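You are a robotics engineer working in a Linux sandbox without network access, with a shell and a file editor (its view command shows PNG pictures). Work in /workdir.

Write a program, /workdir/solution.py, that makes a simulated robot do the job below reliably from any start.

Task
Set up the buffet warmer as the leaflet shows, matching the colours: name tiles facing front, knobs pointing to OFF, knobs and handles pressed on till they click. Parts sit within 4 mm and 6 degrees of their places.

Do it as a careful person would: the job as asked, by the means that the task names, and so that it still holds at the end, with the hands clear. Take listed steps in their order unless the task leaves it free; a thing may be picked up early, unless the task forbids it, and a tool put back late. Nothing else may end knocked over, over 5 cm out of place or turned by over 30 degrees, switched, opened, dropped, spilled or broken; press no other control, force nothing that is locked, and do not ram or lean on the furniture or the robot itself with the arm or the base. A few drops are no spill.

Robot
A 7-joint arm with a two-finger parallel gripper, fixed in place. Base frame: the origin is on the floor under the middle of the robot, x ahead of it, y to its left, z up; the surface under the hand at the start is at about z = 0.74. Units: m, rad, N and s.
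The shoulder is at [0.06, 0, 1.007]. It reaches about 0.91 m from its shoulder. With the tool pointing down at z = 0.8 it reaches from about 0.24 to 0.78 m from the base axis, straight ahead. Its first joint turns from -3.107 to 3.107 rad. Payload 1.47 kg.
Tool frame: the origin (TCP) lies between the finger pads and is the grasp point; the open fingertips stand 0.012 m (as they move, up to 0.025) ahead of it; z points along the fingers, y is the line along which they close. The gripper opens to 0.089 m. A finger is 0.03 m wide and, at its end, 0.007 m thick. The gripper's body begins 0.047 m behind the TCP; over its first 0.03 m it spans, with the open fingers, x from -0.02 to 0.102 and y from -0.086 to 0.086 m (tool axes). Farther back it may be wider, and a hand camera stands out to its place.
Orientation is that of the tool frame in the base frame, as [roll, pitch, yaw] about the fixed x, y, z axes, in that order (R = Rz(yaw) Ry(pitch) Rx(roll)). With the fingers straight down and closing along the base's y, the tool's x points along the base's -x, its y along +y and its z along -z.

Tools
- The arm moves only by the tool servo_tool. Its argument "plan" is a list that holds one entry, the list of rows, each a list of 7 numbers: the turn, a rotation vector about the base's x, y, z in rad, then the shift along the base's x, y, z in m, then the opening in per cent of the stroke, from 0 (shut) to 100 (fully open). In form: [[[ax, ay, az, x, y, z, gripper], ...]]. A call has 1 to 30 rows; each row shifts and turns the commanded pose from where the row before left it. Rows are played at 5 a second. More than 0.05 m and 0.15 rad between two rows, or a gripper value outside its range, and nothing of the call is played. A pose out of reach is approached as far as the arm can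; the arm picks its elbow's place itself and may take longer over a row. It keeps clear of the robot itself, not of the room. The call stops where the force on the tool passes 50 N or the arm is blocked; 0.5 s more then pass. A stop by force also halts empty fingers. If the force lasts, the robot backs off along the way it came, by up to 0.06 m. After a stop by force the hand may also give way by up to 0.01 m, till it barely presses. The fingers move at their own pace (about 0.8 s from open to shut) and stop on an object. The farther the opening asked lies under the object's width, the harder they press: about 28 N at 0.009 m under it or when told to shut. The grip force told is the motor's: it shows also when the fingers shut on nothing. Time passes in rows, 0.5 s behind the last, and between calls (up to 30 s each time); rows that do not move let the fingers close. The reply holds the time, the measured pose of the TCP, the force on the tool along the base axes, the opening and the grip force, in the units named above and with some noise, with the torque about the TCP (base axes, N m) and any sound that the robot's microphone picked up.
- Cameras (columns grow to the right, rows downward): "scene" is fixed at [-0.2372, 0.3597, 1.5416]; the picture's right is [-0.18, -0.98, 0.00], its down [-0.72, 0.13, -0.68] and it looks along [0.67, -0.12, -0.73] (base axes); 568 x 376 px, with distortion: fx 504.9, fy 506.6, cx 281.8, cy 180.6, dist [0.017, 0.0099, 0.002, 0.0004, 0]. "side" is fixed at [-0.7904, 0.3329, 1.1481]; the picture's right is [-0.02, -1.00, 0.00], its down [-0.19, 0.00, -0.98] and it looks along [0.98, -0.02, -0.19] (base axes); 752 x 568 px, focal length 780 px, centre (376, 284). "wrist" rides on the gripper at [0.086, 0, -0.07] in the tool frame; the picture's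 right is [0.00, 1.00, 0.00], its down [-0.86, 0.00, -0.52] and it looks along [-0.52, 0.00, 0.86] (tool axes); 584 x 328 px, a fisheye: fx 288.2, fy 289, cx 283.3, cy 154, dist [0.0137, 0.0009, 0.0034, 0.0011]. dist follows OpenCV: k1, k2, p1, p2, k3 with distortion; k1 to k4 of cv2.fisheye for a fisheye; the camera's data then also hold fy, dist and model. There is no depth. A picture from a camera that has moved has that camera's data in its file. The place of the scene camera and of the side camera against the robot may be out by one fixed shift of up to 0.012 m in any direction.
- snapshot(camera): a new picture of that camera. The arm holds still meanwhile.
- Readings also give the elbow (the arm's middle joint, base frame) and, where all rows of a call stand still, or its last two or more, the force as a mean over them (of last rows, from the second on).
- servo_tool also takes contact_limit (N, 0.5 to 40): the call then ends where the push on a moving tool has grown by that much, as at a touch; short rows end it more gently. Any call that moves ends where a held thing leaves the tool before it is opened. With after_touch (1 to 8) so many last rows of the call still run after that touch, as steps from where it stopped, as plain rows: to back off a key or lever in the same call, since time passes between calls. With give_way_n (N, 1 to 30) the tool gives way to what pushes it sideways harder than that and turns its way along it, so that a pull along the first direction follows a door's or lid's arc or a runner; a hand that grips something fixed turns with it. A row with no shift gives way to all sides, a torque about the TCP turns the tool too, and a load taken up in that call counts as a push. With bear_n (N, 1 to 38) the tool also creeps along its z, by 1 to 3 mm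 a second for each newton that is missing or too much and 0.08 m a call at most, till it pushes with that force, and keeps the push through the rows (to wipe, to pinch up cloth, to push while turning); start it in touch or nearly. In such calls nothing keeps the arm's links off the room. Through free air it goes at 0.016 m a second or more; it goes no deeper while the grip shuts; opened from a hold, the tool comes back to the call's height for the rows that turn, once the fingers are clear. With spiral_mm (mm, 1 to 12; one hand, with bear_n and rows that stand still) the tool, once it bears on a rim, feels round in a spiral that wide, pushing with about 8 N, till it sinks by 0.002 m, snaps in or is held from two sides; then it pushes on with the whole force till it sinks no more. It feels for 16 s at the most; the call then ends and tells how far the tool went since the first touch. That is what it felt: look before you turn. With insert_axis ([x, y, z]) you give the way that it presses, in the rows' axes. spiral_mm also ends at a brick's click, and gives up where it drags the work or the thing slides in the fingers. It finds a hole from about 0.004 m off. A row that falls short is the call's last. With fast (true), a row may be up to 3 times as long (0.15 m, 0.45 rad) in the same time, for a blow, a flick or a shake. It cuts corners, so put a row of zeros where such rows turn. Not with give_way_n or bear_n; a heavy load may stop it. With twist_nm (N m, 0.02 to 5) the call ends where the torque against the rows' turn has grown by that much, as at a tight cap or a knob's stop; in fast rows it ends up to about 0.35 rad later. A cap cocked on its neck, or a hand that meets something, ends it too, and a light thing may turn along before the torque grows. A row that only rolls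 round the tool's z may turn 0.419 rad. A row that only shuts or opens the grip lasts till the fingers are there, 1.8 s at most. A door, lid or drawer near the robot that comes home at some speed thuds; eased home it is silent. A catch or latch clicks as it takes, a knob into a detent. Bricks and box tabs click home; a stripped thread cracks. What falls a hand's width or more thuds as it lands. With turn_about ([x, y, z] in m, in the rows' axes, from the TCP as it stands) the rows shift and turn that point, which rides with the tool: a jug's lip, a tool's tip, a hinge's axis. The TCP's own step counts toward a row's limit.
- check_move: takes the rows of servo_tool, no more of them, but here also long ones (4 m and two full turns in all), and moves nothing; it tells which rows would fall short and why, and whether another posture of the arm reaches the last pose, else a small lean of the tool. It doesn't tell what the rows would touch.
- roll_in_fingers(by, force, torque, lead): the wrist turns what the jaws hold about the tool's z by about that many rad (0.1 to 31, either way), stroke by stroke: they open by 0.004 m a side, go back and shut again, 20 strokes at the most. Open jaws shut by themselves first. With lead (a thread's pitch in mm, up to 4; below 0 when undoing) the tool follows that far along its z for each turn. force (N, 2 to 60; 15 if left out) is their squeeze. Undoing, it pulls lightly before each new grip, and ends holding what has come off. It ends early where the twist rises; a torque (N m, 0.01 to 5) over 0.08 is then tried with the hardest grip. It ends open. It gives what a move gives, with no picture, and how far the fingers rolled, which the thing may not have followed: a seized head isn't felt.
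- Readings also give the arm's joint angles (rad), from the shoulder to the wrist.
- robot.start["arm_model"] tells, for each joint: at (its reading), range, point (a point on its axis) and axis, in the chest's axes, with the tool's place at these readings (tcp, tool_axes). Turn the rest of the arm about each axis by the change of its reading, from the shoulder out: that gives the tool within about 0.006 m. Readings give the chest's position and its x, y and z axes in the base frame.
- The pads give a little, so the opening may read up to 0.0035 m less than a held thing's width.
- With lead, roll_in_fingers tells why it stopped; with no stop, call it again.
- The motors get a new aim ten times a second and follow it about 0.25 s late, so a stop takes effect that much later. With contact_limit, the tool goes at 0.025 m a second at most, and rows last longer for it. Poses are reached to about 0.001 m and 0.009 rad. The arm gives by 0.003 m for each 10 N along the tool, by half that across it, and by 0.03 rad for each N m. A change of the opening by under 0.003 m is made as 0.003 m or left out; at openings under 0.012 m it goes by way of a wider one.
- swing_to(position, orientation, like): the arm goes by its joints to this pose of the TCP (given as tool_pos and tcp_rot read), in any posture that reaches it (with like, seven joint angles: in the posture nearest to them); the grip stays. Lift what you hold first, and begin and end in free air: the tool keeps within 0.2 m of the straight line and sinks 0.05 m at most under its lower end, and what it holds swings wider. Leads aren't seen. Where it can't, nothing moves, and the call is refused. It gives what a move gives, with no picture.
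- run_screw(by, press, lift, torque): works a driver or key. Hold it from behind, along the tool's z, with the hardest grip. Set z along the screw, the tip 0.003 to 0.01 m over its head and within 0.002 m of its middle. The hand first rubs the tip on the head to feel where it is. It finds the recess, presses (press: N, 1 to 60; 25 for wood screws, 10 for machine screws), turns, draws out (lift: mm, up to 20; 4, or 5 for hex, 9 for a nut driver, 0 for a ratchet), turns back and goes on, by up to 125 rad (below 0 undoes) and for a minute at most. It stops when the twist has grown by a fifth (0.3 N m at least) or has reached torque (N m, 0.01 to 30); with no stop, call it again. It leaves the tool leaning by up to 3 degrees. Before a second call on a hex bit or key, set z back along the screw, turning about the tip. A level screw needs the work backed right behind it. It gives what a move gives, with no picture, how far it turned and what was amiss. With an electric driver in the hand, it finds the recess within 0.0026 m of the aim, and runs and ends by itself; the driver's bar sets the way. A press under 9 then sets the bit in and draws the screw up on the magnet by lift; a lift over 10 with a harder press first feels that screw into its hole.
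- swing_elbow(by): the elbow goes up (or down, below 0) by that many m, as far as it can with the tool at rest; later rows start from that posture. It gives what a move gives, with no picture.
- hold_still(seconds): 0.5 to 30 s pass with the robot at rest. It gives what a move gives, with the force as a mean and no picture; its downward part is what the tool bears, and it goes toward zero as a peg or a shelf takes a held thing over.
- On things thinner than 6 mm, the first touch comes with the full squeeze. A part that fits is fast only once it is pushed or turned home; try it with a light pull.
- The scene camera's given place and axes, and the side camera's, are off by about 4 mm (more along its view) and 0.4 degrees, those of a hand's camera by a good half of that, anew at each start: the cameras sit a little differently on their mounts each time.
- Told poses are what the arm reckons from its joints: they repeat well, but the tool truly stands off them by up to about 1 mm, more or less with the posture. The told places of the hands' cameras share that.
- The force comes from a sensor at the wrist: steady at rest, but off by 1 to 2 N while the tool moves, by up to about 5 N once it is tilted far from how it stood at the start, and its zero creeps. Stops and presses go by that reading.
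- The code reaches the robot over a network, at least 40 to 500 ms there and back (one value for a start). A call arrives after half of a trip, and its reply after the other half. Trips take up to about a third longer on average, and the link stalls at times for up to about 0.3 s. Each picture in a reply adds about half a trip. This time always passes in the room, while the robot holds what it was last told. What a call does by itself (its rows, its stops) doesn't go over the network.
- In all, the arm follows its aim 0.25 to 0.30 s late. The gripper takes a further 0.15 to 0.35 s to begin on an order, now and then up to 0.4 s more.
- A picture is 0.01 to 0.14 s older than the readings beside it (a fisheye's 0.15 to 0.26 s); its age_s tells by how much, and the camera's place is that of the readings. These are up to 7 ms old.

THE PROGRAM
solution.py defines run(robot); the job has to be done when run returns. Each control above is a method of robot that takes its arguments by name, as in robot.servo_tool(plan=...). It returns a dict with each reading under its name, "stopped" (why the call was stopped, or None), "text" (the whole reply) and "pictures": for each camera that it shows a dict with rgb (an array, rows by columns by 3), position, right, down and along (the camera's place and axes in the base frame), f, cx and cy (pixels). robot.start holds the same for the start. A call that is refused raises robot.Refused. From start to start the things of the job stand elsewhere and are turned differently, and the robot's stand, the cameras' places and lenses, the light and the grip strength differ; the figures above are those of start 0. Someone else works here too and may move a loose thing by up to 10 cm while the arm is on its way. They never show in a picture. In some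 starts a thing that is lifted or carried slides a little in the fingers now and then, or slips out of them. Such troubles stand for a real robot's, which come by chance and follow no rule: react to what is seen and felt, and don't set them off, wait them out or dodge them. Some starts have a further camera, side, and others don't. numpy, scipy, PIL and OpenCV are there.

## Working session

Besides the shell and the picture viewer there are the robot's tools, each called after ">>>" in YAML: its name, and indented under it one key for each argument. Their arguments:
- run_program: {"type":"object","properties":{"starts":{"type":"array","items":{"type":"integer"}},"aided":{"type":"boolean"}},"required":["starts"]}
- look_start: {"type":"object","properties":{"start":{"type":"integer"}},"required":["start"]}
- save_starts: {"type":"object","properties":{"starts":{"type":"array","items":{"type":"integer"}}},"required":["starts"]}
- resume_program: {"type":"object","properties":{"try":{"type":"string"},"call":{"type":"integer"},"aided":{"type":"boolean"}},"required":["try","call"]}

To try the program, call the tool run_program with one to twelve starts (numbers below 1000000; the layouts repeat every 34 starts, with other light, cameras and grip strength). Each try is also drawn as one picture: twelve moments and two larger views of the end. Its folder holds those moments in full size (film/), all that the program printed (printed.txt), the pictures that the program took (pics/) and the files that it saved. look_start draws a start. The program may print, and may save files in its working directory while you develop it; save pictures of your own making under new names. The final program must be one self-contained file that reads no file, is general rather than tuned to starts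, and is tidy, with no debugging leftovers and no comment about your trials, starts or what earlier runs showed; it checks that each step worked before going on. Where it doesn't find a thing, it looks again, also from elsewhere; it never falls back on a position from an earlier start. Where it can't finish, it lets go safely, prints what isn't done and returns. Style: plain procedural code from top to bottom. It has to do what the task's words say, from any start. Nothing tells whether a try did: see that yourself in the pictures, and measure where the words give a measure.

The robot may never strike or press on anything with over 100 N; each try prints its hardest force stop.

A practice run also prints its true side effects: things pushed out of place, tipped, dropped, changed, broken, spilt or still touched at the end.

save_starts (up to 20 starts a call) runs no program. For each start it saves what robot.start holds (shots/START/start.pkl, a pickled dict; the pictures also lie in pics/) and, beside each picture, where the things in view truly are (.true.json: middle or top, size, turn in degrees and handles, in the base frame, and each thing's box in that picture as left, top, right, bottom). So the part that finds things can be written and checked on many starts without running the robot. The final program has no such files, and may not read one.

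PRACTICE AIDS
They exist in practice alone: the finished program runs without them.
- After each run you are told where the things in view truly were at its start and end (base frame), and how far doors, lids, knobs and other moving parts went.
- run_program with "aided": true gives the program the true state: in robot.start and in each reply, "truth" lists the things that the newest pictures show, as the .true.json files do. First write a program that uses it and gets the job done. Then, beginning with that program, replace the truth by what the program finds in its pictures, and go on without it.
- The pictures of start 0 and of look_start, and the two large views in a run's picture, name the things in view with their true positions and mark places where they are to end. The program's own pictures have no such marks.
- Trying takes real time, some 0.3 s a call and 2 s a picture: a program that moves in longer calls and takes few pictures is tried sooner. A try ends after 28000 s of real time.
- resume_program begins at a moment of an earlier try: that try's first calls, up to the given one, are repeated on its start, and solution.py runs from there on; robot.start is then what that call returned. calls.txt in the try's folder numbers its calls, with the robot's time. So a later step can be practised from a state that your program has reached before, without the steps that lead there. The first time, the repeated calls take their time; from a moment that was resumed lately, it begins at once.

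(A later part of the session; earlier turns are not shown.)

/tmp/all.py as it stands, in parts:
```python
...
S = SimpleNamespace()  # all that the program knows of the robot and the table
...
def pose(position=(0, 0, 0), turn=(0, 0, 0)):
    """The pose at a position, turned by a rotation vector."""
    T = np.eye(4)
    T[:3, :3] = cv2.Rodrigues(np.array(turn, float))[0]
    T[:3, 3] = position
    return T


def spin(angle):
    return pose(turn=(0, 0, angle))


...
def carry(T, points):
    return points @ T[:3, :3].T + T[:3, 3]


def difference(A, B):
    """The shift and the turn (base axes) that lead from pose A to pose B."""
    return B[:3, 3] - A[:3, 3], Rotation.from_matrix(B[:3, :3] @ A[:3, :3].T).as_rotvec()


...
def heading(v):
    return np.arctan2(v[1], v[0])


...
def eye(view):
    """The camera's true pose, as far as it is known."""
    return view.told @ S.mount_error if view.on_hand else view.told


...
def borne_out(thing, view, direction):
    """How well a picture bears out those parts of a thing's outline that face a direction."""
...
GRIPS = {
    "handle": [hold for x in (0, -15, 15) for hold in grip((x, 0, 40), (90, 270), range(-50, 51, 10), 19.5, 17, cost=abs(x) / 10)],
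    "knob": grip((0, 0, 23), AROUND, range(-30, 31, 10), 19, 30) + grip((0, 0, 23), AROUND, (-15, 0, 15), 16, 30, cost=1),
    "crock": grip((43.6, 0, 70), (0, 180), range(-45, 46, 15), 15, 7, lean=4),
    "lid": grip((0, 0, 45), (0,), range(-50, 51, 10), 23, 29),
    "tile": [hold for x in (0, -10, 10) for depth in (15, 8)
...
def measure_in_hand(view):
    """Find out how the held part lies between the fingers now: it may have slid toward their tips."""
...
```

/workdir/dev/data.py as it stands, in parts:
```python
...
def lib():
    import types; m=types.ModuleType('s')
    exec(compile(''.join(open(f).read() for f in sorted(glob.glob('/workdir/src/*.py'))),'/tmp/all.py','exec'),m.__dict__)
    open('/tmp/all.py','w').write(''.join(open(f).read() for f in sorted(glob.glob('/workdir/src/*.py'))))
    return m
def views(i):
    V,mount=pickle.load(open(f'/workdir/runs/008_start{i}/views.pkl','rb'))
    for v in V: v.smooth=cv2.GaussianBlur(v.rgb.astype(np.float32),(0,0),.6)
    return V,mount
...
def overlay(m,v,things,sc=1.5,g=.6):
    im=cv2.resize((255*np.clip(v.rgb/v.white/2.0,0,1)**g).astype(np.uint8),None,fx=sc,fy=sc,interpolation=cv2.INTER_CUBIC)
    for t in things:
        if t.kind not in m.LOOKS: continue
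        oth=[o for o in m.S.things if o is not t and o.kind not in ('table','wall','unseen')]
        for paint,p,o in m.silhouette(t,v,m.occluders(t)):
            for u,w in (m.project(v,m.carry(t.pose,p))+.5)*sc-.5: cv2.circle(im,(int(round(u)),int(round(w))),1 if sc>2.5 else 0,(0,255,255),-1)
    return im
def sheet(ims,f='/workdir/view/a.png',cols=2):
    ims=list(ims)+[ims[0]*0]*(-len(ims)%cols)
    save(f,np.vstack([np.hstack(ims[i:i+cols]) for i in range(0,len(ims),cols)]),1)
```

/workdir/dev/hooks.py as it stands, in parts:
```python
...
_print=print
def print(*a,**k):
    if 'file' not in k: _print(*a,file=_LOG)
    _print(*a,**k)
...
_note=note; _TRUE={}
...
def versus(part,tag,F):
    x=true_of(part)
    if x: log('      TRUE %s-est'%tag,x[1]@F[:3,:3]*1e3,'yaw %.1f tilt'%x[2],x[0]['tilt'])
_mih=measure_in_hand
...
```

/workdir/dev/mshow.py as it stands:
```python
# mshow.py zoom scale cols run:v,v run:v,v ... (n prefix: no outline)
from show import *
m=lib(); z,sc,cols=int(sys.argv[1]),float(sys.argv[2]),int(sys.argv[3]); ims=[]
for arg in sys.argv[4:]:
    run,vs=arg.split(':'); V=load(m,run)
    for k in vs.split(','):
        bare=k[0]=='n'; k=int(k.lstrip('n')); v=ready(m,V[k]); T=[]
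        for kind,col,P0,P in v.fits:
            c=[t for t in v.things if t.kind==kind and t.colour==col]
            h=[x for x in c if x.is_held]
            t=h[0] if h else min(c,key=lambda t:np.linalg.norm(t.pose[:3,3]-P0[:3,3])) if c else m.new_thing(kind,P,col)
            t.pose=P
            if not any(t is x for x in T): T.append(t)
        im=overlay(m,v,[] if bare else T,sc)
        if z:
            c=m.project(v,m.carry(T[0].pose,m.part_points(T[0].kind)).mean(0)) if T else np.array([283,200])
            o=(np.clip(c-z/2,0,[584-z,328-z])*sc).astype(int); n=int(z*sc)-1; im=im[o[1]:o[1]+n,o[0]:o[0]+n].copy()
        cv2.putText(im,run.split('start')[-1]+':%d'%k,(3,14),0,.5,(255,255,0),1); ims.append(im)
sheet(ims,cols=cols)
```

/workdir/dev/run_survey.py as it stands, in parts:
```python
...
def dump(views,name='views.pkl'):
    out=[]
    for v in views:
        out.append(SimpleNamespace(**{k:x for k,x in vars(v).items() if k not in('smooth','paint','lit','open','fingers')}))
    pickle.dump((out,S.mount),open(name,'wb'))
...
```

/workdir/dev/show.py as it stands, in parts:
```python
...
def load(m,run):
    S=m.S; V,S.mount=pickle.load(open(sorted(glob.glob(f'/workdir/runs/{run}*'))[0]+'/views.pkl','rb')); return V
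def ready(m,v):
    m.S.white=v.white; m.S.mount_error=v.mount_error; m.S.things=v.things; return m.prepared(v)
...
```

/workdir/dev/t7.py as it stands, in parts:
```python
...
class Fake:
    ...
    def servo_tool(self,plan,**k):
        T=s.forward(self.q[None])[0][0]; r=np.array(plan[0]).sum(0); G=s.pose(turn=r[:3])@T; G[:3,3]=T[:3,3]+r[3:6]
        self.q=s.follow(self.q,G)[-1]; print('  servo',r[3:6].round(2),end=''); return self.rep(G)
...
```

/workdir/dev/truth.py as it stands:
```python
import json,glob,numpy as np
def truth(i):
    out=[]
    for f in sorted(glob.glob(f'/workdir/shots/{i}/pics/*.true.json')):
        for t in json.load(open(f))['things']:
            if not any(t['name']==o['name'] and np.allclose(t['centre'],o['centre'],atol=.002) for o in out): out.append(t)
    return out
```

View /workdir/view/a.png

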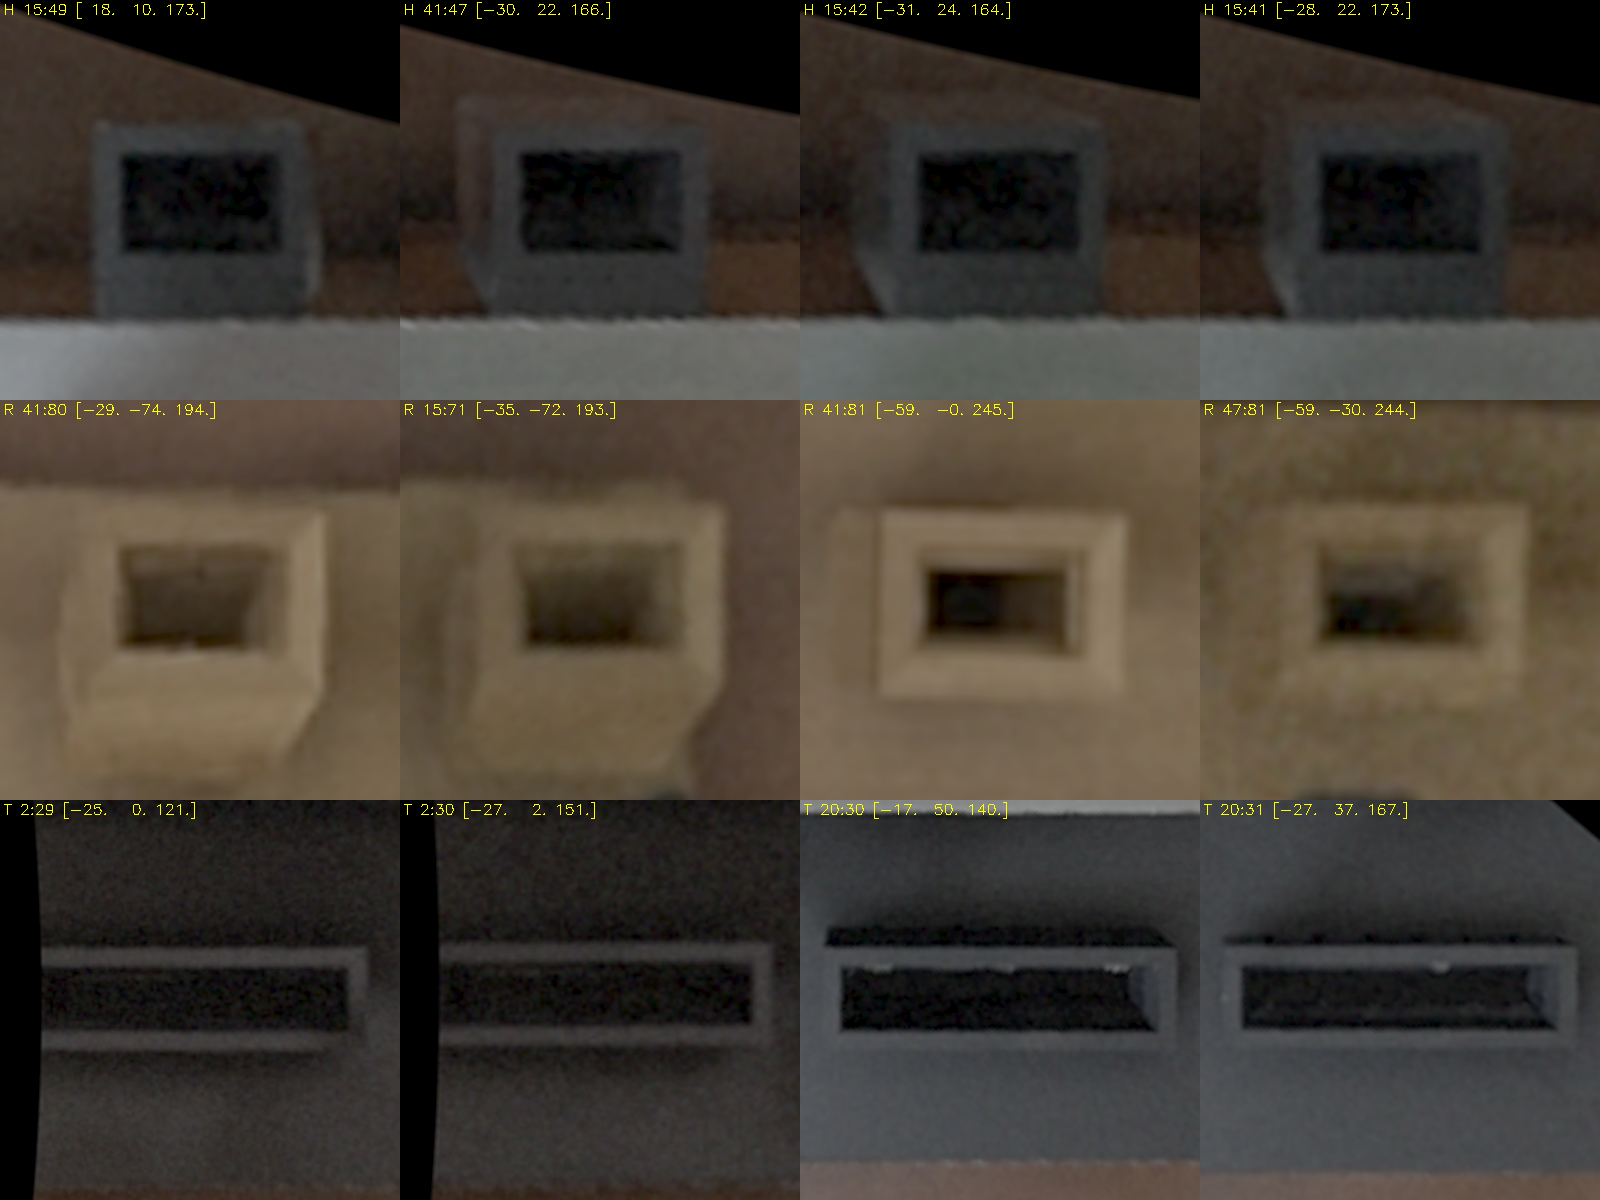

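```bash
cd /workdir; cat > dev/x1.py <<'E'

def run(robot):
    S.robot,S.opening,S.white,S.mount_error,S.things,S.held,S.clicked=robot,0,None,np.eye(4),[],None,False
    _note(robot.start); T0=S.tool.copy(); W=spin(np.radians(-42))[:3,:3]
    def say(tag,r):
        t=[t for t in r.get('truth') or [] if t['name']=='red buffet spoon']
        _print(tag,'t%.1f'%r['time_s'],'d',(S.tool[:3,3]-T0[:3,3])@W*1e3,np.degrees(difference(T0,S.tool)[1]),'F',S.force@W,'gap %.1f'%(S.gap*1e3),(r['stopped'] or '')[:25],[( (np.array(x['centre'])-T0[:3,3])@W*1e3,x['tilt'],x['yaw']) for x in t])
    def pl(rows,**o): return _note(robot.servo_tool(plan=[[[*map(float,x),0] for x in rows]],**o))
    say('start',pl([(0,)*6]))
    say('push',pl([(0,0,0,0,0,-.002)]*30,contact_limit=3))
    c=(W@[0.0017,0.0056,0]).tolist()
    for k in (1,1,1,-1,-1,-1,-1,-1,-1,-1):
        say('turn%d'%k,pl([(0,0,k*.035,0,0,0)]*2+[(0,)*6]*2,bear_n=3,insert_axis=[0,0,-1],turn_about=c))
        if S.tool[2,3]<T0[2,3]-.040: break
    say('push',pl([(0,0,0,0,0,-.002)]*30,contact_limit=3))
E
./mk dev/x1.py
```

```text
(no output)
```

>>> resume_program:
  try: "016_start30"
  call: 548
  aided: true

```text
start 30: the program ran to its end; ended at 1086 s after 4 calls; force stops 0; side effects: bw spoon red is still touched; picture: runs/018_start30/film.png
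truly, at the start (base frame, m): buffet warmer middle [0.673, 0.334, 0.783], turned -42.0 degrees; yellow crock middle [0.386, 0.489, 0.778], turned 48.0 degrees; crock lid middle [0.673, -0.054, 0.763], turned -42.0 degrees; yellow name tile middle [0.436, 0.154, 0.774], turned -47.0 degrees; yellow buffet spoon middle [0.627, 0.037, 0.816], turned -45.0 degrees; red crock middle [0.477, 0.589, 0.778], turned -17.0 degrees; crock lid middle [0.916, -0.136, 0.763], turned -157.0 degrees; red name tile middle [0.333, 0.264, 0.774], turned -47.0 degrees; red buffet spoon middle [0.585, 0.08, 0.816], turned -45.0 degrees; green crock middle [0.275, 0.409, 0.778], turned 54.0 degrees; crock lid middle [0.809, -0.011, 0.763], turned 42.0 degrees; green name tile middle [0.385, 0.209, 0.774], turned -47.0 degrees; green buffet spoon middle [0.543, 0.122, 0.816], turned -45.0 degrees; white heat knob middle [0.386, 0.361, 0.75], turned -19.0 degrees; white heat knob middle [0.417, 0.285, 0.75], turned 81.0 degrees; white heat knob middle [0.492, 0.27, 0.75], turned 47.0 degrees
truly, at the end (base frame, m): buffet warmer middle [0.673, 0.334, 0.783], turned -42.0 degrees; yellow crock middle [0.596, 0.435, 0.803], turned 37.0 degrees; crock lid middle [0.596, 0.436, 0.859], turned -9.0 degrees; yellow name tile middle [0.512, 0.382, 0.794], turned -42.0 degrees; yellow buffet spoon middle [0.645, 0.489, 0.844], turned -42.0 degrees; red crock middle [0.689, 0.352, 0.803], turned -44.0 degrees; crock lid middle [0.782, 0.268, 0.859], turned -153.0 degrees; red name tile middle [0.604, 0.299, 0.794], turned -42.0 degrees; red buffet spoon middle [0.738, 0.407, 0.844], turned -38.0 degrees; green crock middle [0.78, 0.267, 0.803], turned 9.0 degrees; crock lid middle [0.689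, 0.352, 0.859], turned 75.0 degrees; green name tile middle [0.698, 0.215, 0.794], turned -42.0 degrees; green buffet spoon middle [0.543, 0.123, 0.816], turned -45.0 degrees; white heat knob middle [0.554, 0.344, 0.782], turned -42.0 degrees; white heat knob middle [0.74, 0.177, 0.782], turned -41.0 degrees; white heat knob middle [0.647, 0.261, 0.782], turned -39.0 degrees
start t1076.2 d [ 0.1 -0.   0.1] [0. 0. 0.] F [-0.1  0.2  0.1] gap 33.7  [(array([  1.7,   5.6, -45.9]), 0, -42.0)]
push t1082.9 d [  0.5   0.3 -60.4] [-0.4  0.   0. ] F [-0.1  0.4  0.2] gap 33.7  [(array([   1.7,    5.6, -105.9]), 1, -42.0)]
turn1 t1084.4 d [  1.4   0.6 -65.8] [-0.5  0.3  3.9] F [0.1 0.2 0.8] gap 33.7  [(array([   2.5,    6.2, -111.9]), 0, -38.0)]
push t1085.8 d [  1.3   0.6 -65.8] [-0.5  0.3  3.9] F [0.2 0.6 0.8] gap 33.7 stopped in row 3: the for [(array([   2.5,    6.2, -111.9]), 0, -38.0)]
```

```bash
cd /workdir/dev; cat > t44.py <<'E'
from show import *
import glob,re
m=lib(); S=m.S; seen=set()
for f in sorted(glob.glob('/workdir/runs/01[2-6]_*/views.pkl'))[::-1]:
    run=f.split('/')[-2]; s=int(run.split('start')[1])
    if s in seen: continue
    V=load(m,run); v=V[-1]; seen.add(s)
    W=[t for t in v.things if t.kind=='warmer'][0]; T=[t for t in v.things if t.kind=='table'][0]
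    H=m.carry(np.linalg.inv(T.pose)@W.pose,np.array([(x/1e3,.074,0) for x in m.WELLS]))
    print(run,'holder to wall',(240-H[:,1]*1e3).round(),'gaps with spoon',[round(v.gap*1e3,1) for v in V if v.held and v.held[0]=='spoon'])
E
python t44.py; grep -h -A1 "pointer" ../runs/016*/log.txt | grep -v "^--" | paste - - | awk '{print $3,$(NF-2)}' | tr '\n' ';'; grep -h -A7 "TAKE spoon" ../runs/01[56]*/log.txt | grep -E "TRUE in" | awk '{print $(NF-2)}' | tr '\n' ' '
```

```text
016_start6 holder to wall [64. 62. 60.] gaps with spoon []
016_start47 holder to wall [42. 44. 46.] gaps with spoon [33.6, 33.6, 33.6]
016_start41 holder to wall [85. 84. 82.] gaps with spoon [33.6, 33.6, 32.3, 30.7, 30.7, 30.7]
016_start30 holder to wall [49. 43. 36.] gaps with spoon [33.7, 33.7, 32.5, 32.5, 32.5, 32.5, 32.5]
016_start3 holder to wall [52. 54. 57.] gaps with spoon []
016_start27 holder to wall [60. 65. 70.] gaps with spoon [33.6, 33.6, 33.6]
016_start20 holder to wall [69. 61. 54.] gaps with spoon []
016_start2 holder to wall [249. 252. 255.] gaps with spoon [33.5, 33.5, 33.5]
016_start19 holder to wall [75. 75. 75.] gaps with spoon []
016_start17 holder to wall [77. 82. 87.] gaps with spoon []
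016_start15 holder to wall [64. 67. 70.] gaps with spoon [33.7, 33.7, 33.3]
016_start12 holder to wall [58. 55. 52.] gaps with spoon []
012_start7 holder to wall [85. 83. 81.] gaps with spoon [33.5, 33.5]
-2.3 0.5;0.1 -0.5;3.6 1.5;2.5 0.7;5.4 2.7;-1.9 0.7;-0.5 -0.3;5.7 5.7;1.8 -0.3;0.8 0.1;0.5 1.1;7.7 4.1;0.5 -0.2;4.8 2.8;0.8 0.8;1.0 2.2;1.4 1.2;-0.8 -1.8;0.6 0.8;-2.0 -1.2;0.2 -0.2;6.1 7.2 4.1 0.3 0.6 0.7 -0.1 -0.3 -0.2 0.1 -0.4 -0.9 -0.4 -0.1 -0.6 -1.4 15.3 -0.3 -0.4 0.1 
```

```bash
cd /workdir; grep -E " 4(3[0-9]|4[0-9]|5[0-2])\." runs/016_start20/calls.txt | tr '\n' ';'; cat > dev/x2.py <<'E'

def run(robot):
    S.robot,S.opening,S.white,S.mount_error,S.things,S.held,S.clicked=robot,0,None,np.eye(4),[],None,False
    _note(robot.start); T0=S.tool.copy(); W=spin(np.radians(-42))[:3,:3]; C=np.array([.560,.393,.782])
    def say(tag,r):
        t=[t for t in r.get('truth') or [] if 'knob' in t['name'] and np.linalg.norm(t['centre']-C)<.03]
        _print(tag,'t%.1f'%r['time_s'],'d',(S.tool[:3,3]-T0[:3,3])@W*1e3,np.degrees(difference(T0,S.tool)[1]),'F',S.force@W,'M',np.array(r['moment'])*100,'gap %.1f'%(S.gap*1e3),(r['stopped'] or '')[:45],[( (np.array(x['centre'])-C)@W*1e3,x['tilt'],x['yaw']) for x in t],re.findall('heard.*',r['text']))
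    def pl(rows,**o): return _note(robot.servo_tool(plan=[[[*map(float,x),0] for x in rows]],**o))
    say('start',pl([(0,)*6]*2))
    c=((C-T0[:3,3])*[1,1,0]).tolist()
    for k in range(5):
        say('turn',pl([(0,0,-.01,0,0,0)]*3+[(0,)*6]*2,turn_about=c,twist_nm=.3))
E
./mk dev/x2.py
```

```text
179 430.8 s servo_tool;180 432.1 s servo_tool;181 433.4 s servo_tool;182 434.7 s servo_tool;183 437.5 s servo_tool;184 439.6 s servo_tool;185 441.7 s servo_tool;186 443.8 s servo_tool;187 445.9 s servo_tool;188 447.6 s servo_tool;189 450.3 s servo_tool;190 452.4 s servo_tool;191 452.8 s snapshot;
```

>>> resume_program:
  try: "016_start20"
  call: 188
  aided: true

```text
start 20: the program ran to its end; ended at 459 s after 6 calls; force stops 0; side effects: bw dial is still touched; picture: runs/019_start20/film.png
truly, at the start (base frame, m): buffet warmer middle [0.586, 0.467, 0.783], turned -42.0 degrees; yellow crock middle [0.3, 0.622, 0.778], turned 101.0 degrees; crock lid middle [0.604, 0.094, 0.763], turned -121.0 degrees; yellow name tile middle [0.393, 0.33, 0.774], turned -45.0 degrees; yellow buffet spoon middle [0.536, 0.167, 0.816], turned -54.0 degrees; red crock middle [0.43, 0.722, 0.778], turned 46.0 degrees; crock lid middle [0.784, -0.019, 0.763], turned 102.0 degrees; red name tile middle [0.287, 0.437, 0.774], turned -45.0 degrees; red buffet spoon middle [0.501, 0.216, 0.816], turned -54.0 degrees; green crock middle [0.191, 0.511, 0.778], turned 147.0 degrees; crock lid middle [0.737, 0.149, 0.763], turned 50.0 degrees; green name tile middle [0.34, 0.383, 0.774], turned -45.0 degrees; green buffet spoon middle [0.466, 0.265, 0.816], turned -54.0 degrees; white heat knob middle [0.332, 0.5, 0.75], turned 16.0 degrees; white heat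 knob middle [0.384, 0.435, 0.75], turned -98.0 degrees; white heat knob middle [0.421, 0.384, 0.75], turned 36.0 degrees
truly, at the end (base frame, m): buffet warmer middle [0.586, 0.467, 0.783], turned -42.0 degrees; yellow crock middle [0.3, 0.622, 0.778], turned 101.0 degrees; crock lid middle [0.604, 0.094, 0.763], turned -121.0 degrees; yellow name tile middle [0.393, 0.33, 0.774], turned -45.0 degrees; yellow buffet spoon middle [0.536, 0.167, 0.816], turned -54.0 degrees; red crock middle [0.43, 0.722, 0.778], turned 46.0 degrees; crock lid middle [0.784, -0.019, 0.763], turned 102.0 degrees; red name tile middle [0.287, 0.437, 0.774], turned -45.0 degrees; red buffet spoon middle [0.501, 0.216, 0.816], turned -54.0 degrees; green crock middle [0.191, 0.511, 0.778], turned 147.0 degrees; crock lid middle [0.737, 0.149, 0.763], turned 50.0 degrees; green name tile middle [0.34, 0.383, 0.774], turned -45.0 degrees; green buffet spoon middle [0.466, 0.265, 0.816], turned -54.0 degrees; white heat knob middle [0.268, 0.537, 0.75], turned 23.0 degrees; white heat knob middle [0.467, 0.476, 0.782], turned -42.0 degrees; white heat knob middle [0.56, 0.393, 0.782], turned -44.0 degrees
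start t448.9 d [0. 0. 0.] [0. 0. 0.] F [2.1 4.2 0.8] M [20. -1.  0.] gap 29.6  [(array([0., 0., 0.]), 0, -36.0)] []
turn t450.8 d [0.  0.1 0. ] [-0.1  0.2 -1.8] F [1.8 4.4 0.8] M [20. -4.  4.] gap 29.6  [(array([0., 0., 0.]), 0, -38.0)] []
turn t452.8 d [0.  0.1 0. ] [-0.1  0.3 -3.5] F [1.2 5.  0.9] M [18. -6.  4.] gap 29.6  [(array([0., 0., 0.]), 0, -39.0)] []
turn t454.7 d [0.  0.3 0. ] [-0.1  0.4 -5. ] F [1.3 4.7 1.2] M [19. -4.  3.] gap 29.6  [(array([0., 0., 0.]), 0, -41.0)] []
turn t456.7 d [0.  0.3 0. ] [-0.1  0.5 -7. ] F [2.  4.1 1.5] M [18. -1.  4.] gap 29.6  [(array([0., 0., 0.]), 0, -43.0)] []
turn t458.6 d [0.  0.1 0. ] [ 0.   0.3 -8.7] F [1.4 4.4 1.5] M [ 1. -3.  4.] gap 29.6  [(array([0., 0., 0.]), 0, -44.0)] []
```

```bash
cd /workdir/dev; python mshow.py 0 1 3 016_start17:15,n15,23,24,n24,n25
```

```text
(no output)
```

View /workdir/view/a.png

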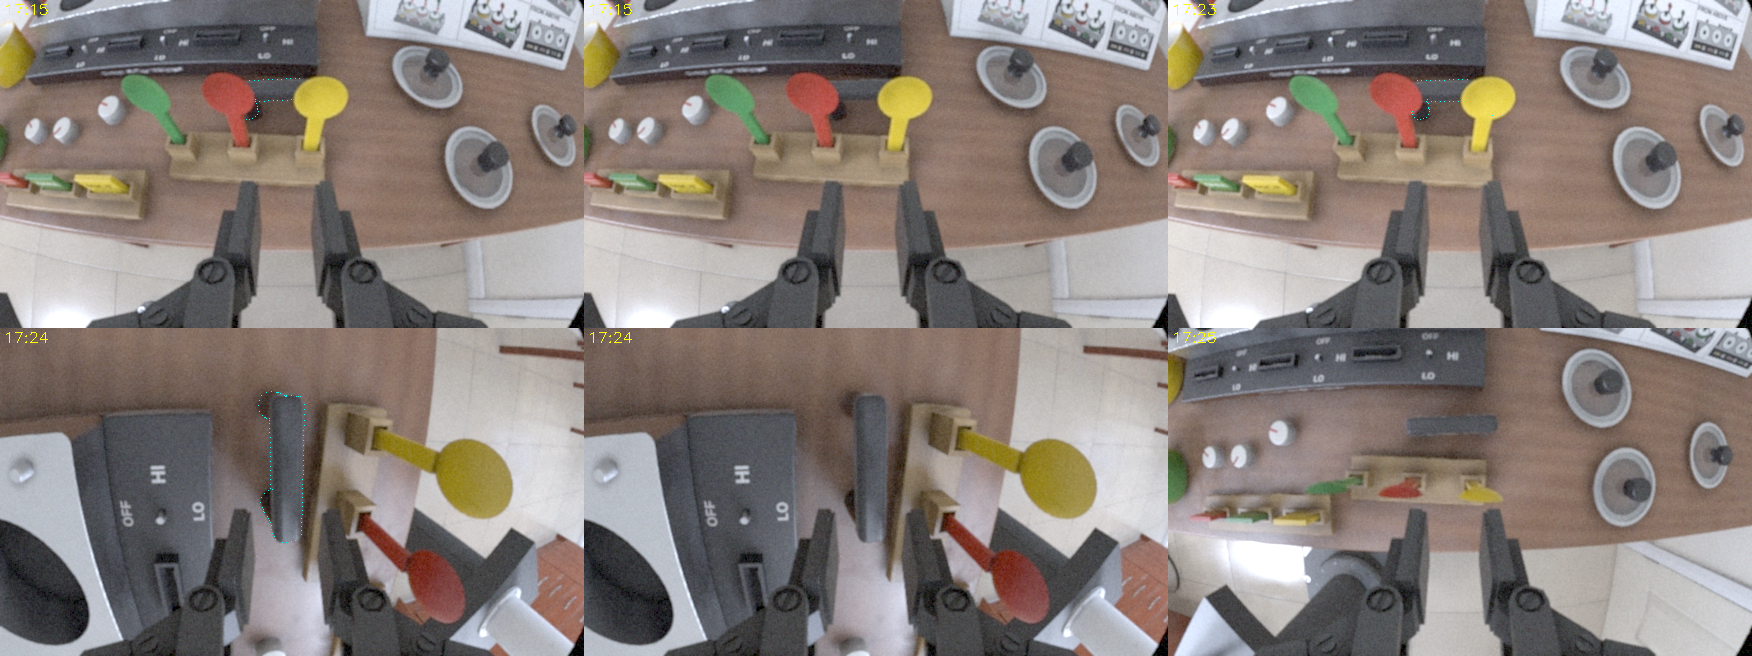

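```bash
cd /workdir/dev; cat show.py | head -50; cat slides.py
```

```text
# show.py run views... [-s scale] [-c cols] [-z] : pictures with fitted outlines (z: crop about the fitted thing)
from data import *
import argparse
ap=argparse.ArgumentParser(); ap.add_argument('run'); ap.add_argument('v',type=int,nargs='*'); ap.add_argument('-s',type=float,default=.9); ap.add_argument('-c',type=int,default=3); ap.add_argument('-z',type=int,default=0); ap.add_argument('-n',action='store_true')
def load(m,run):
    S=m.S; V,S.mount=pickle.load(open(sorted(glob.glob(f'/workdir/runs/{run}*'))[0]+'/views.pkl','rb')); return V
def ready(m,v):
    m.S.white=v.white; m.S.mount_error=v.mount_error; m.S.things=v.things; return m.prepared(v)
if __name__=='__main__':
    a=ap.parse_args(); m=lib(); V=load(m,a.run); ims=[]
    for k in a.v:
        v=ready(m,V[k]); T=[]
        for kind,col,P0,P in v.fits:
            c=[t for t in v.things if t.kind==kind and t.colour==col]
            t=min(c,key=lambda t:np.linalg.norm(t.pose[:3,3]-P0[:3,3])) if c else m.new_thing(kind,P,col)
            if v.held and v.held[0]==kind: 
                h=[x for x in v.things if getattr(x,'is_held',0)]; t=h[0] if h else t
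            t.pose=P
            if not any(t is x for x in T): T.append(t)
        im=overlay(m,v,[] if a.n else T,a.s)
        if a.z:
            c=m.project(v,m.carry(T[0].pose,m.part_points(T[0].kind)).mean(0)) if T else np.array([283,200])
            o=(np.clip(c-a.z/2,0,[584-a.z,328-a.z])*a.s).astype(int); n=int(a.z*a.s)-1; im=im[o[1]:o[1]+n,o[0]:o[0]+n].copy()
        cv2.putText(im,str(k),(3,14),0,.5,(255,255,0),1); ims.append(im)
    sheet(ims,cols=a.c)
import sys,re,glob,numpy as np
for d in sys.argv[1:]:
    txt=open(d+'/log.txt').read(); print('==',d)
    for blk in re.split(r'\n(?=t\d+ TAKE)',txt)[1:]:
        h=blk.split('\n')[0]; T=re.findall(r'TRUE in hand-est \[(.*?)\] yaw (\S+) tilt (\d+)',blk); F=re.findall(r'v(\d+) fit \w+ (\S+) d \[(.*?)\] t \[(.*?)\] in hand',blk)
        ab=re.findall(r'above (\S+)',blk); pl=re.findall(r'TRUE placed-est \[(.*?)\] yaw (\S+) tilt (\d+)',blk); sn=re.findall(r"bear_n': (\d+).*snap",blk)
        f=lambda s:' '.join(s.split())
        print(' '.join(h.split()[2:4])[:9].ljust(9),'v'+F[0][0] if F else '',' | '.join('%s y%s t%s'%(f(a),b if 'knob' in h or 'tile' in h or 'spoon' in h else '',c) for a,b,c in T[:2]),'FIT',' | '.join('%s %s r%s'%(s,f(a).replace('-0. ','').replace(' 0. ',' '),b.split()[1]) for _,s,a,b in F[:2]),'AB',' '.join(ab[:7]),'+%d'%(len(ab)-7) if len(ab)>7 else '',sn or '')
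```

```bash
cd /workdir/dev; cat > bench_hand.py <<'E'
# in-hand benchmark: python bench_hand.py [kinds] ; cases cached in /tmp/hand_cases.pkl
from show import *
import re,os
MID=dict(knob=10,crock=38,lid=23.5,tile=22,spoon=64)
def cases(m,pats=('015','016','02','03','04','05')):
    C=pickle.load(open('/tmp/hand_cases.pkl','rb')) if os.path.exists('/tmp/hand_cases.pkl') else {}
    for f in sorted(sum((glob.glob(f'/workdir/runs/{p}*_*/views.pkl') for p in pats),[])):
        run=f.split('/')[-2]
        if run in C: continue
        C[run]=[]; txt=open(f.replace('views.pkl','log.txt')).read()
        if 'TAKE' not in txt: continue
        V=load(m,run)
        for blk in re.split(r'\n(?=t\d+ TAKE)',txt)[1:]:
            first=None
            for x in re.finditer(r'v(\d+) fit (\w+) \S+ d [^\n]*\n +slid[^\n]*\n(?: +t\d+ [^\n]*\n)*(?: +TRUE in hand-est \[(.*?)\] yaw (\S+) tilt (\d+))?',blk):
                v=V[int(x[1])]; kind=x[2]; first=v.held[1] if first is None else first
                P=[P for k,c,P0,P in v.fits if k==kind][-1]
                true=None if x[3] is None else (m.carry(np.linalg.inv(v.tool)@P,np.array([0,0,MID[kind]/1e3]))+np.array(x[3].split(),float)/1e3,np.radians(float(x[4]))+m.heading(P[:,0]),int(x[5]))
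                C[run].append((int(x[1]),kind,v,first,true,m.S.mount))
    pickle.dump(C,open('/tmp/hand_cases.pkl','wb')); return C
def setup(m,c):
    k,kind,v,first,true,mount=c; S=m.S; S.mount=mount; v=ready(m,v); S.tool,S.gap=v.tool,v.gap
    S.held=[t for t in v.things if t.is_held][0]; S.as_gripped=S.in_hand=first
    G=[g for g in m.GRIPS[kind]+(m.LEG_GRIPS+m.BAR_GRIPS if kind=='handle' else [])]
    S.grip=min(G,key=lambda g:abs(np.linalg.inv(g.tool)-first).sum())
    return v
if __name__=='__main__':
    m=lib(); S=m.S; R={}
    for run,L in cases(m).items():
        for c in L:
            k,kind,_,first,true,_=c
            if sys.argv[1:] and kind not in sys.argv[1:]: continue
            v=setup(m,c); m.measure_in_hand(v); sl=(S.in_hand[:3,3]-first[:3,3])*1e3
            if true is None: print(run,k,kind,'slid',sl.round(1),np.degrees(m.difference(first,S.in_hand)[1]@first[:3,:3]).round(1)) if kind=='handle' else 0; continue
            mid=np.array([0,0,MID[kind]/1e3]); e=(true[0]-m.carry(S.in_hand,mid))*1e3; ts=(true[0]-m.carry(first,mid))*1e3
            yaw=(np.degrees(true[1]-m.heading((S.tool@S.in_hand)[:,0]))+180)%360-180 if kind in('spoon','tile','knob') else 0
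            R.setdefault(kind,[]).append(np.r_[e,yaw])
            if abs(e).max()>2 or abs(yaw)>3 or ts[2]>2.5: print(run,k,kind,'true slide',ts.round(1),'tilt',true[2],'err',e.round(1),'yaw %.1f'%yaw,'!' if abs(e).max()>2 or abs(yaw)>3 else '')
    for k,E in R.items(): E=np.array(E); print(k,len(E),'median',np.median(E,0).round(1),'rms',np.sqrt((np.clip(E,-4,4)**2).mean(0)).round(1))
E
cd ..; ./mk dev/none.py; cd dev; grep -n "def lib" -A6 data.py; python bench_hand.py knob crock lid tile spoon
```

```text
7:def lib():
8-    import types; m=types.ModuleType('s')
9-    exec(compile(''.join(open(f).read() for f in sorted(glob.glob('/workdir/src/*.py'))),'/tmp/all.py','exec'),m.__dict__)
10-    open('/tmp/all.py','w').write(''.join(open(f).read() for f in sorted(glob.glob('/workdir/src/*.py'))))
11-    return m
12-def views(i):
13-    V,mount=pickle.load(open(f'/workdir/runs/008_start{i}/views.pkl','rb'))
015_start27 83 spoon true slide [-1.4  0.   0.1] tilt 1 err [-1.   0.   0.4] yaw 6.1 !
015_start27 87 spoon true slide [-0.4 -0.2  0.9] tilt 0 err [-0.2 -0.2  0. ] yaw 7.2 !
015_start27 91 spoon true slide [-0.3  0.4 -0.5] tilt 0 err [-0.1  0.4 -0.3] yaw 4.1 !
015_start41 41 crock true slide [-0.9  1.3  3.4] tilt 0 err [-1.5  1.3  1.3] yaw 0.0 
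015_start41 57 tile true slide [-0.1  1.2  0.4] tilt 0 err [ 0.1  1.2 -0.6] yaw 6.0 !
015_start41 58 tile true slide [0.1 0.3 0.2] tilt 1 err [-0.   0.3  0.1] yaw 6.1 !
015_start41 64 tile true slide [ 0.2 -0.6  3.1] tilt 2 err [ 0.1 -0.6  0. ] yaw 0.1 
016_start15 57 tile true slide [ 0.1  0.  -0.2] tilt 0 err [ -0.1   0.  -18.2] yaw 0.3 !
016_start15 61 tile true slide [ 0.   0.1 -0.1] tilt 1 err [  0.    0.1 -20.1] yaw 0.2 !
016_start2 21 knob true slide [ 0.2  1.2 -1.1] tilt 0 err [ 0.4  1.2 -2. ] yaw 0.4 !
016_start20 42 crock true slide [-1.4  0.3 -2.3] tilt 1 err [-1.3  0.3 -2.2] yaw 0.0 !
016_start20 66 tile true slide [ 0.5 -0.5 -1. ] tilt 1 err [  0.6  -0.5 -21.9] yaw -0.1 !
016_start20 69 tile true slide [-0.2 -0.1 -1.2] tilt 0 err [ -0.4  -0.1 -21.2] yaw -0.3 !
016_start20 72 tile true slide [-2.5 -0.4  0.9] tilt 1 err [ -2.5  -0.4 -24.2] yaw 0.4 !
016_start20 75 tile true slide [-1.7  0.3  0.2] tilt 1 err [ -1.6   0.3 -24.8] yaw 0.2 !
016_start20 78 tile true slide [-2.1  0.5  0.4] tilt 1 err [ -2.2   0.5 -24.6] yaw 0.4 !
016_start27 57 tile true slide [ 0.2 -0.4  0.4] tilt 0 err [  0.   -0.4 -17.6] yaw -0.1 !
016_start30 54 crock true slide [ 0.2  5.  10.6] tilt 7 err [ 0.3  5.  -4.3] yaw 0.0 !
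016_start30 74 tile true slide [ 0.6 -0.2  5.4] tilt 3 err [ 0.7 -0.2 -1.6] yaw -0.1 
016_start30 82 spoon true slide [2.2 1.6 1.2] tilt 1 err [2.1 1.6 0. ] yaw -0.4 !
016_start30 91 spoon true slide [-2.1 -0.3  0.2] tilt 3 err [-2.1 -0.3  0.2] yaw 14.4 !
016_start41 54 lid true slide [-1.6  0.9  5.1] tilt 0 err [-0.9  0.9  1.1] yaw 0.0 
016_start41 82 spoon true slide [-1.2 -0.4 -0.5] tilt 1 err [-1.3 -0.4 -1.7] yaw 15.3 !
016_start41 85 spoon true slide [-3.2  0.4 -1.7] tilt 3 err [-3.1  0.4 -1.7] yaw 20.1 !
016_start47 33 crock true slide [ 0. -0.  5.] tilt 0 err [ 0.   0.  -0.2] yaw 0.0 
knob 41 median [0.1 0.1 0.  0.6] rms [0.7 0.6 0.7 0.9]
crock 36 median [0.1 0.3 0.3 0. ] rms [0.7 1.  1.  0. ]
lid 36 median [0.2 0.  0.1 0. ] rms [0.8 0.8 0.5 0. ]
tile 38 median [-0.   0.  -0.3  0.1] rms [1.  0.4 1.9 1.1]
spoon 22 median [-0.3  0.   0.   0. ] rms [1.2 0.6 0.8 2.1]
```

```bash
cd /workdir/dev; cat > t45.py <<'E'
from bench_hand import *
m=lib(); S=m.S; C=cases(m); ims=[]
for run,k in (('016_start15',57),('016_start20',66),('016_start27',57),('016_start30',74),('016_start20',62),('015_start41',64)):
    c=[c for c in C[run] if c[0]==k][0]; v=setup(m,c); p=S.held; o=[]
    for s in np.arange(0,.026,.002):
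        p.pose=S.tool@m.pose((0,0,s))@S.as_gripped; o.append(m.borne_out(p,v,S.tool[:3,2]))
    print(run,k,np.round(o,2))
    p.pose=S.tool@S.as_gripped; im=overlay(m,v,[p],3); ims.append(im[250:984,700:1000])
sheet(ims,cols=6)
E
python t45.py
```

```text
016_start15 57 [0.13 0.13 0.13 0.13 0.13 0.13 0.13 0.18 0.3  0.5  0.27 0.37 0.2 ]
016_start20 66 [0.3  0.12 0.12 0.12 0.12 0.13 0.13 0.13 0.13 0.13 0.44 0.4  0.32]
016_start27 57 [0.24 0.22 0.15 0.15 0.15 0.14 0.14 0.16 0.35 0.49 0.39 0.32 0.33]
016_start30 74 [0.12 0.12 0.12 0.31 0.3  0.24 0.21 0.13 0.13 0.13 0.13 0.13 0.14]
016_start20 62 [0.18 0.1  0.1  0.1  0.1  0.1  0.1  0.1  0.11 0.1  0.11 0.11 0.11]
015_start41 64 [0.11 0.56 0.54 0.26 0.13 0.11 0.22 0.24 0.13 0.12 0.12 0.12 0.12]
```

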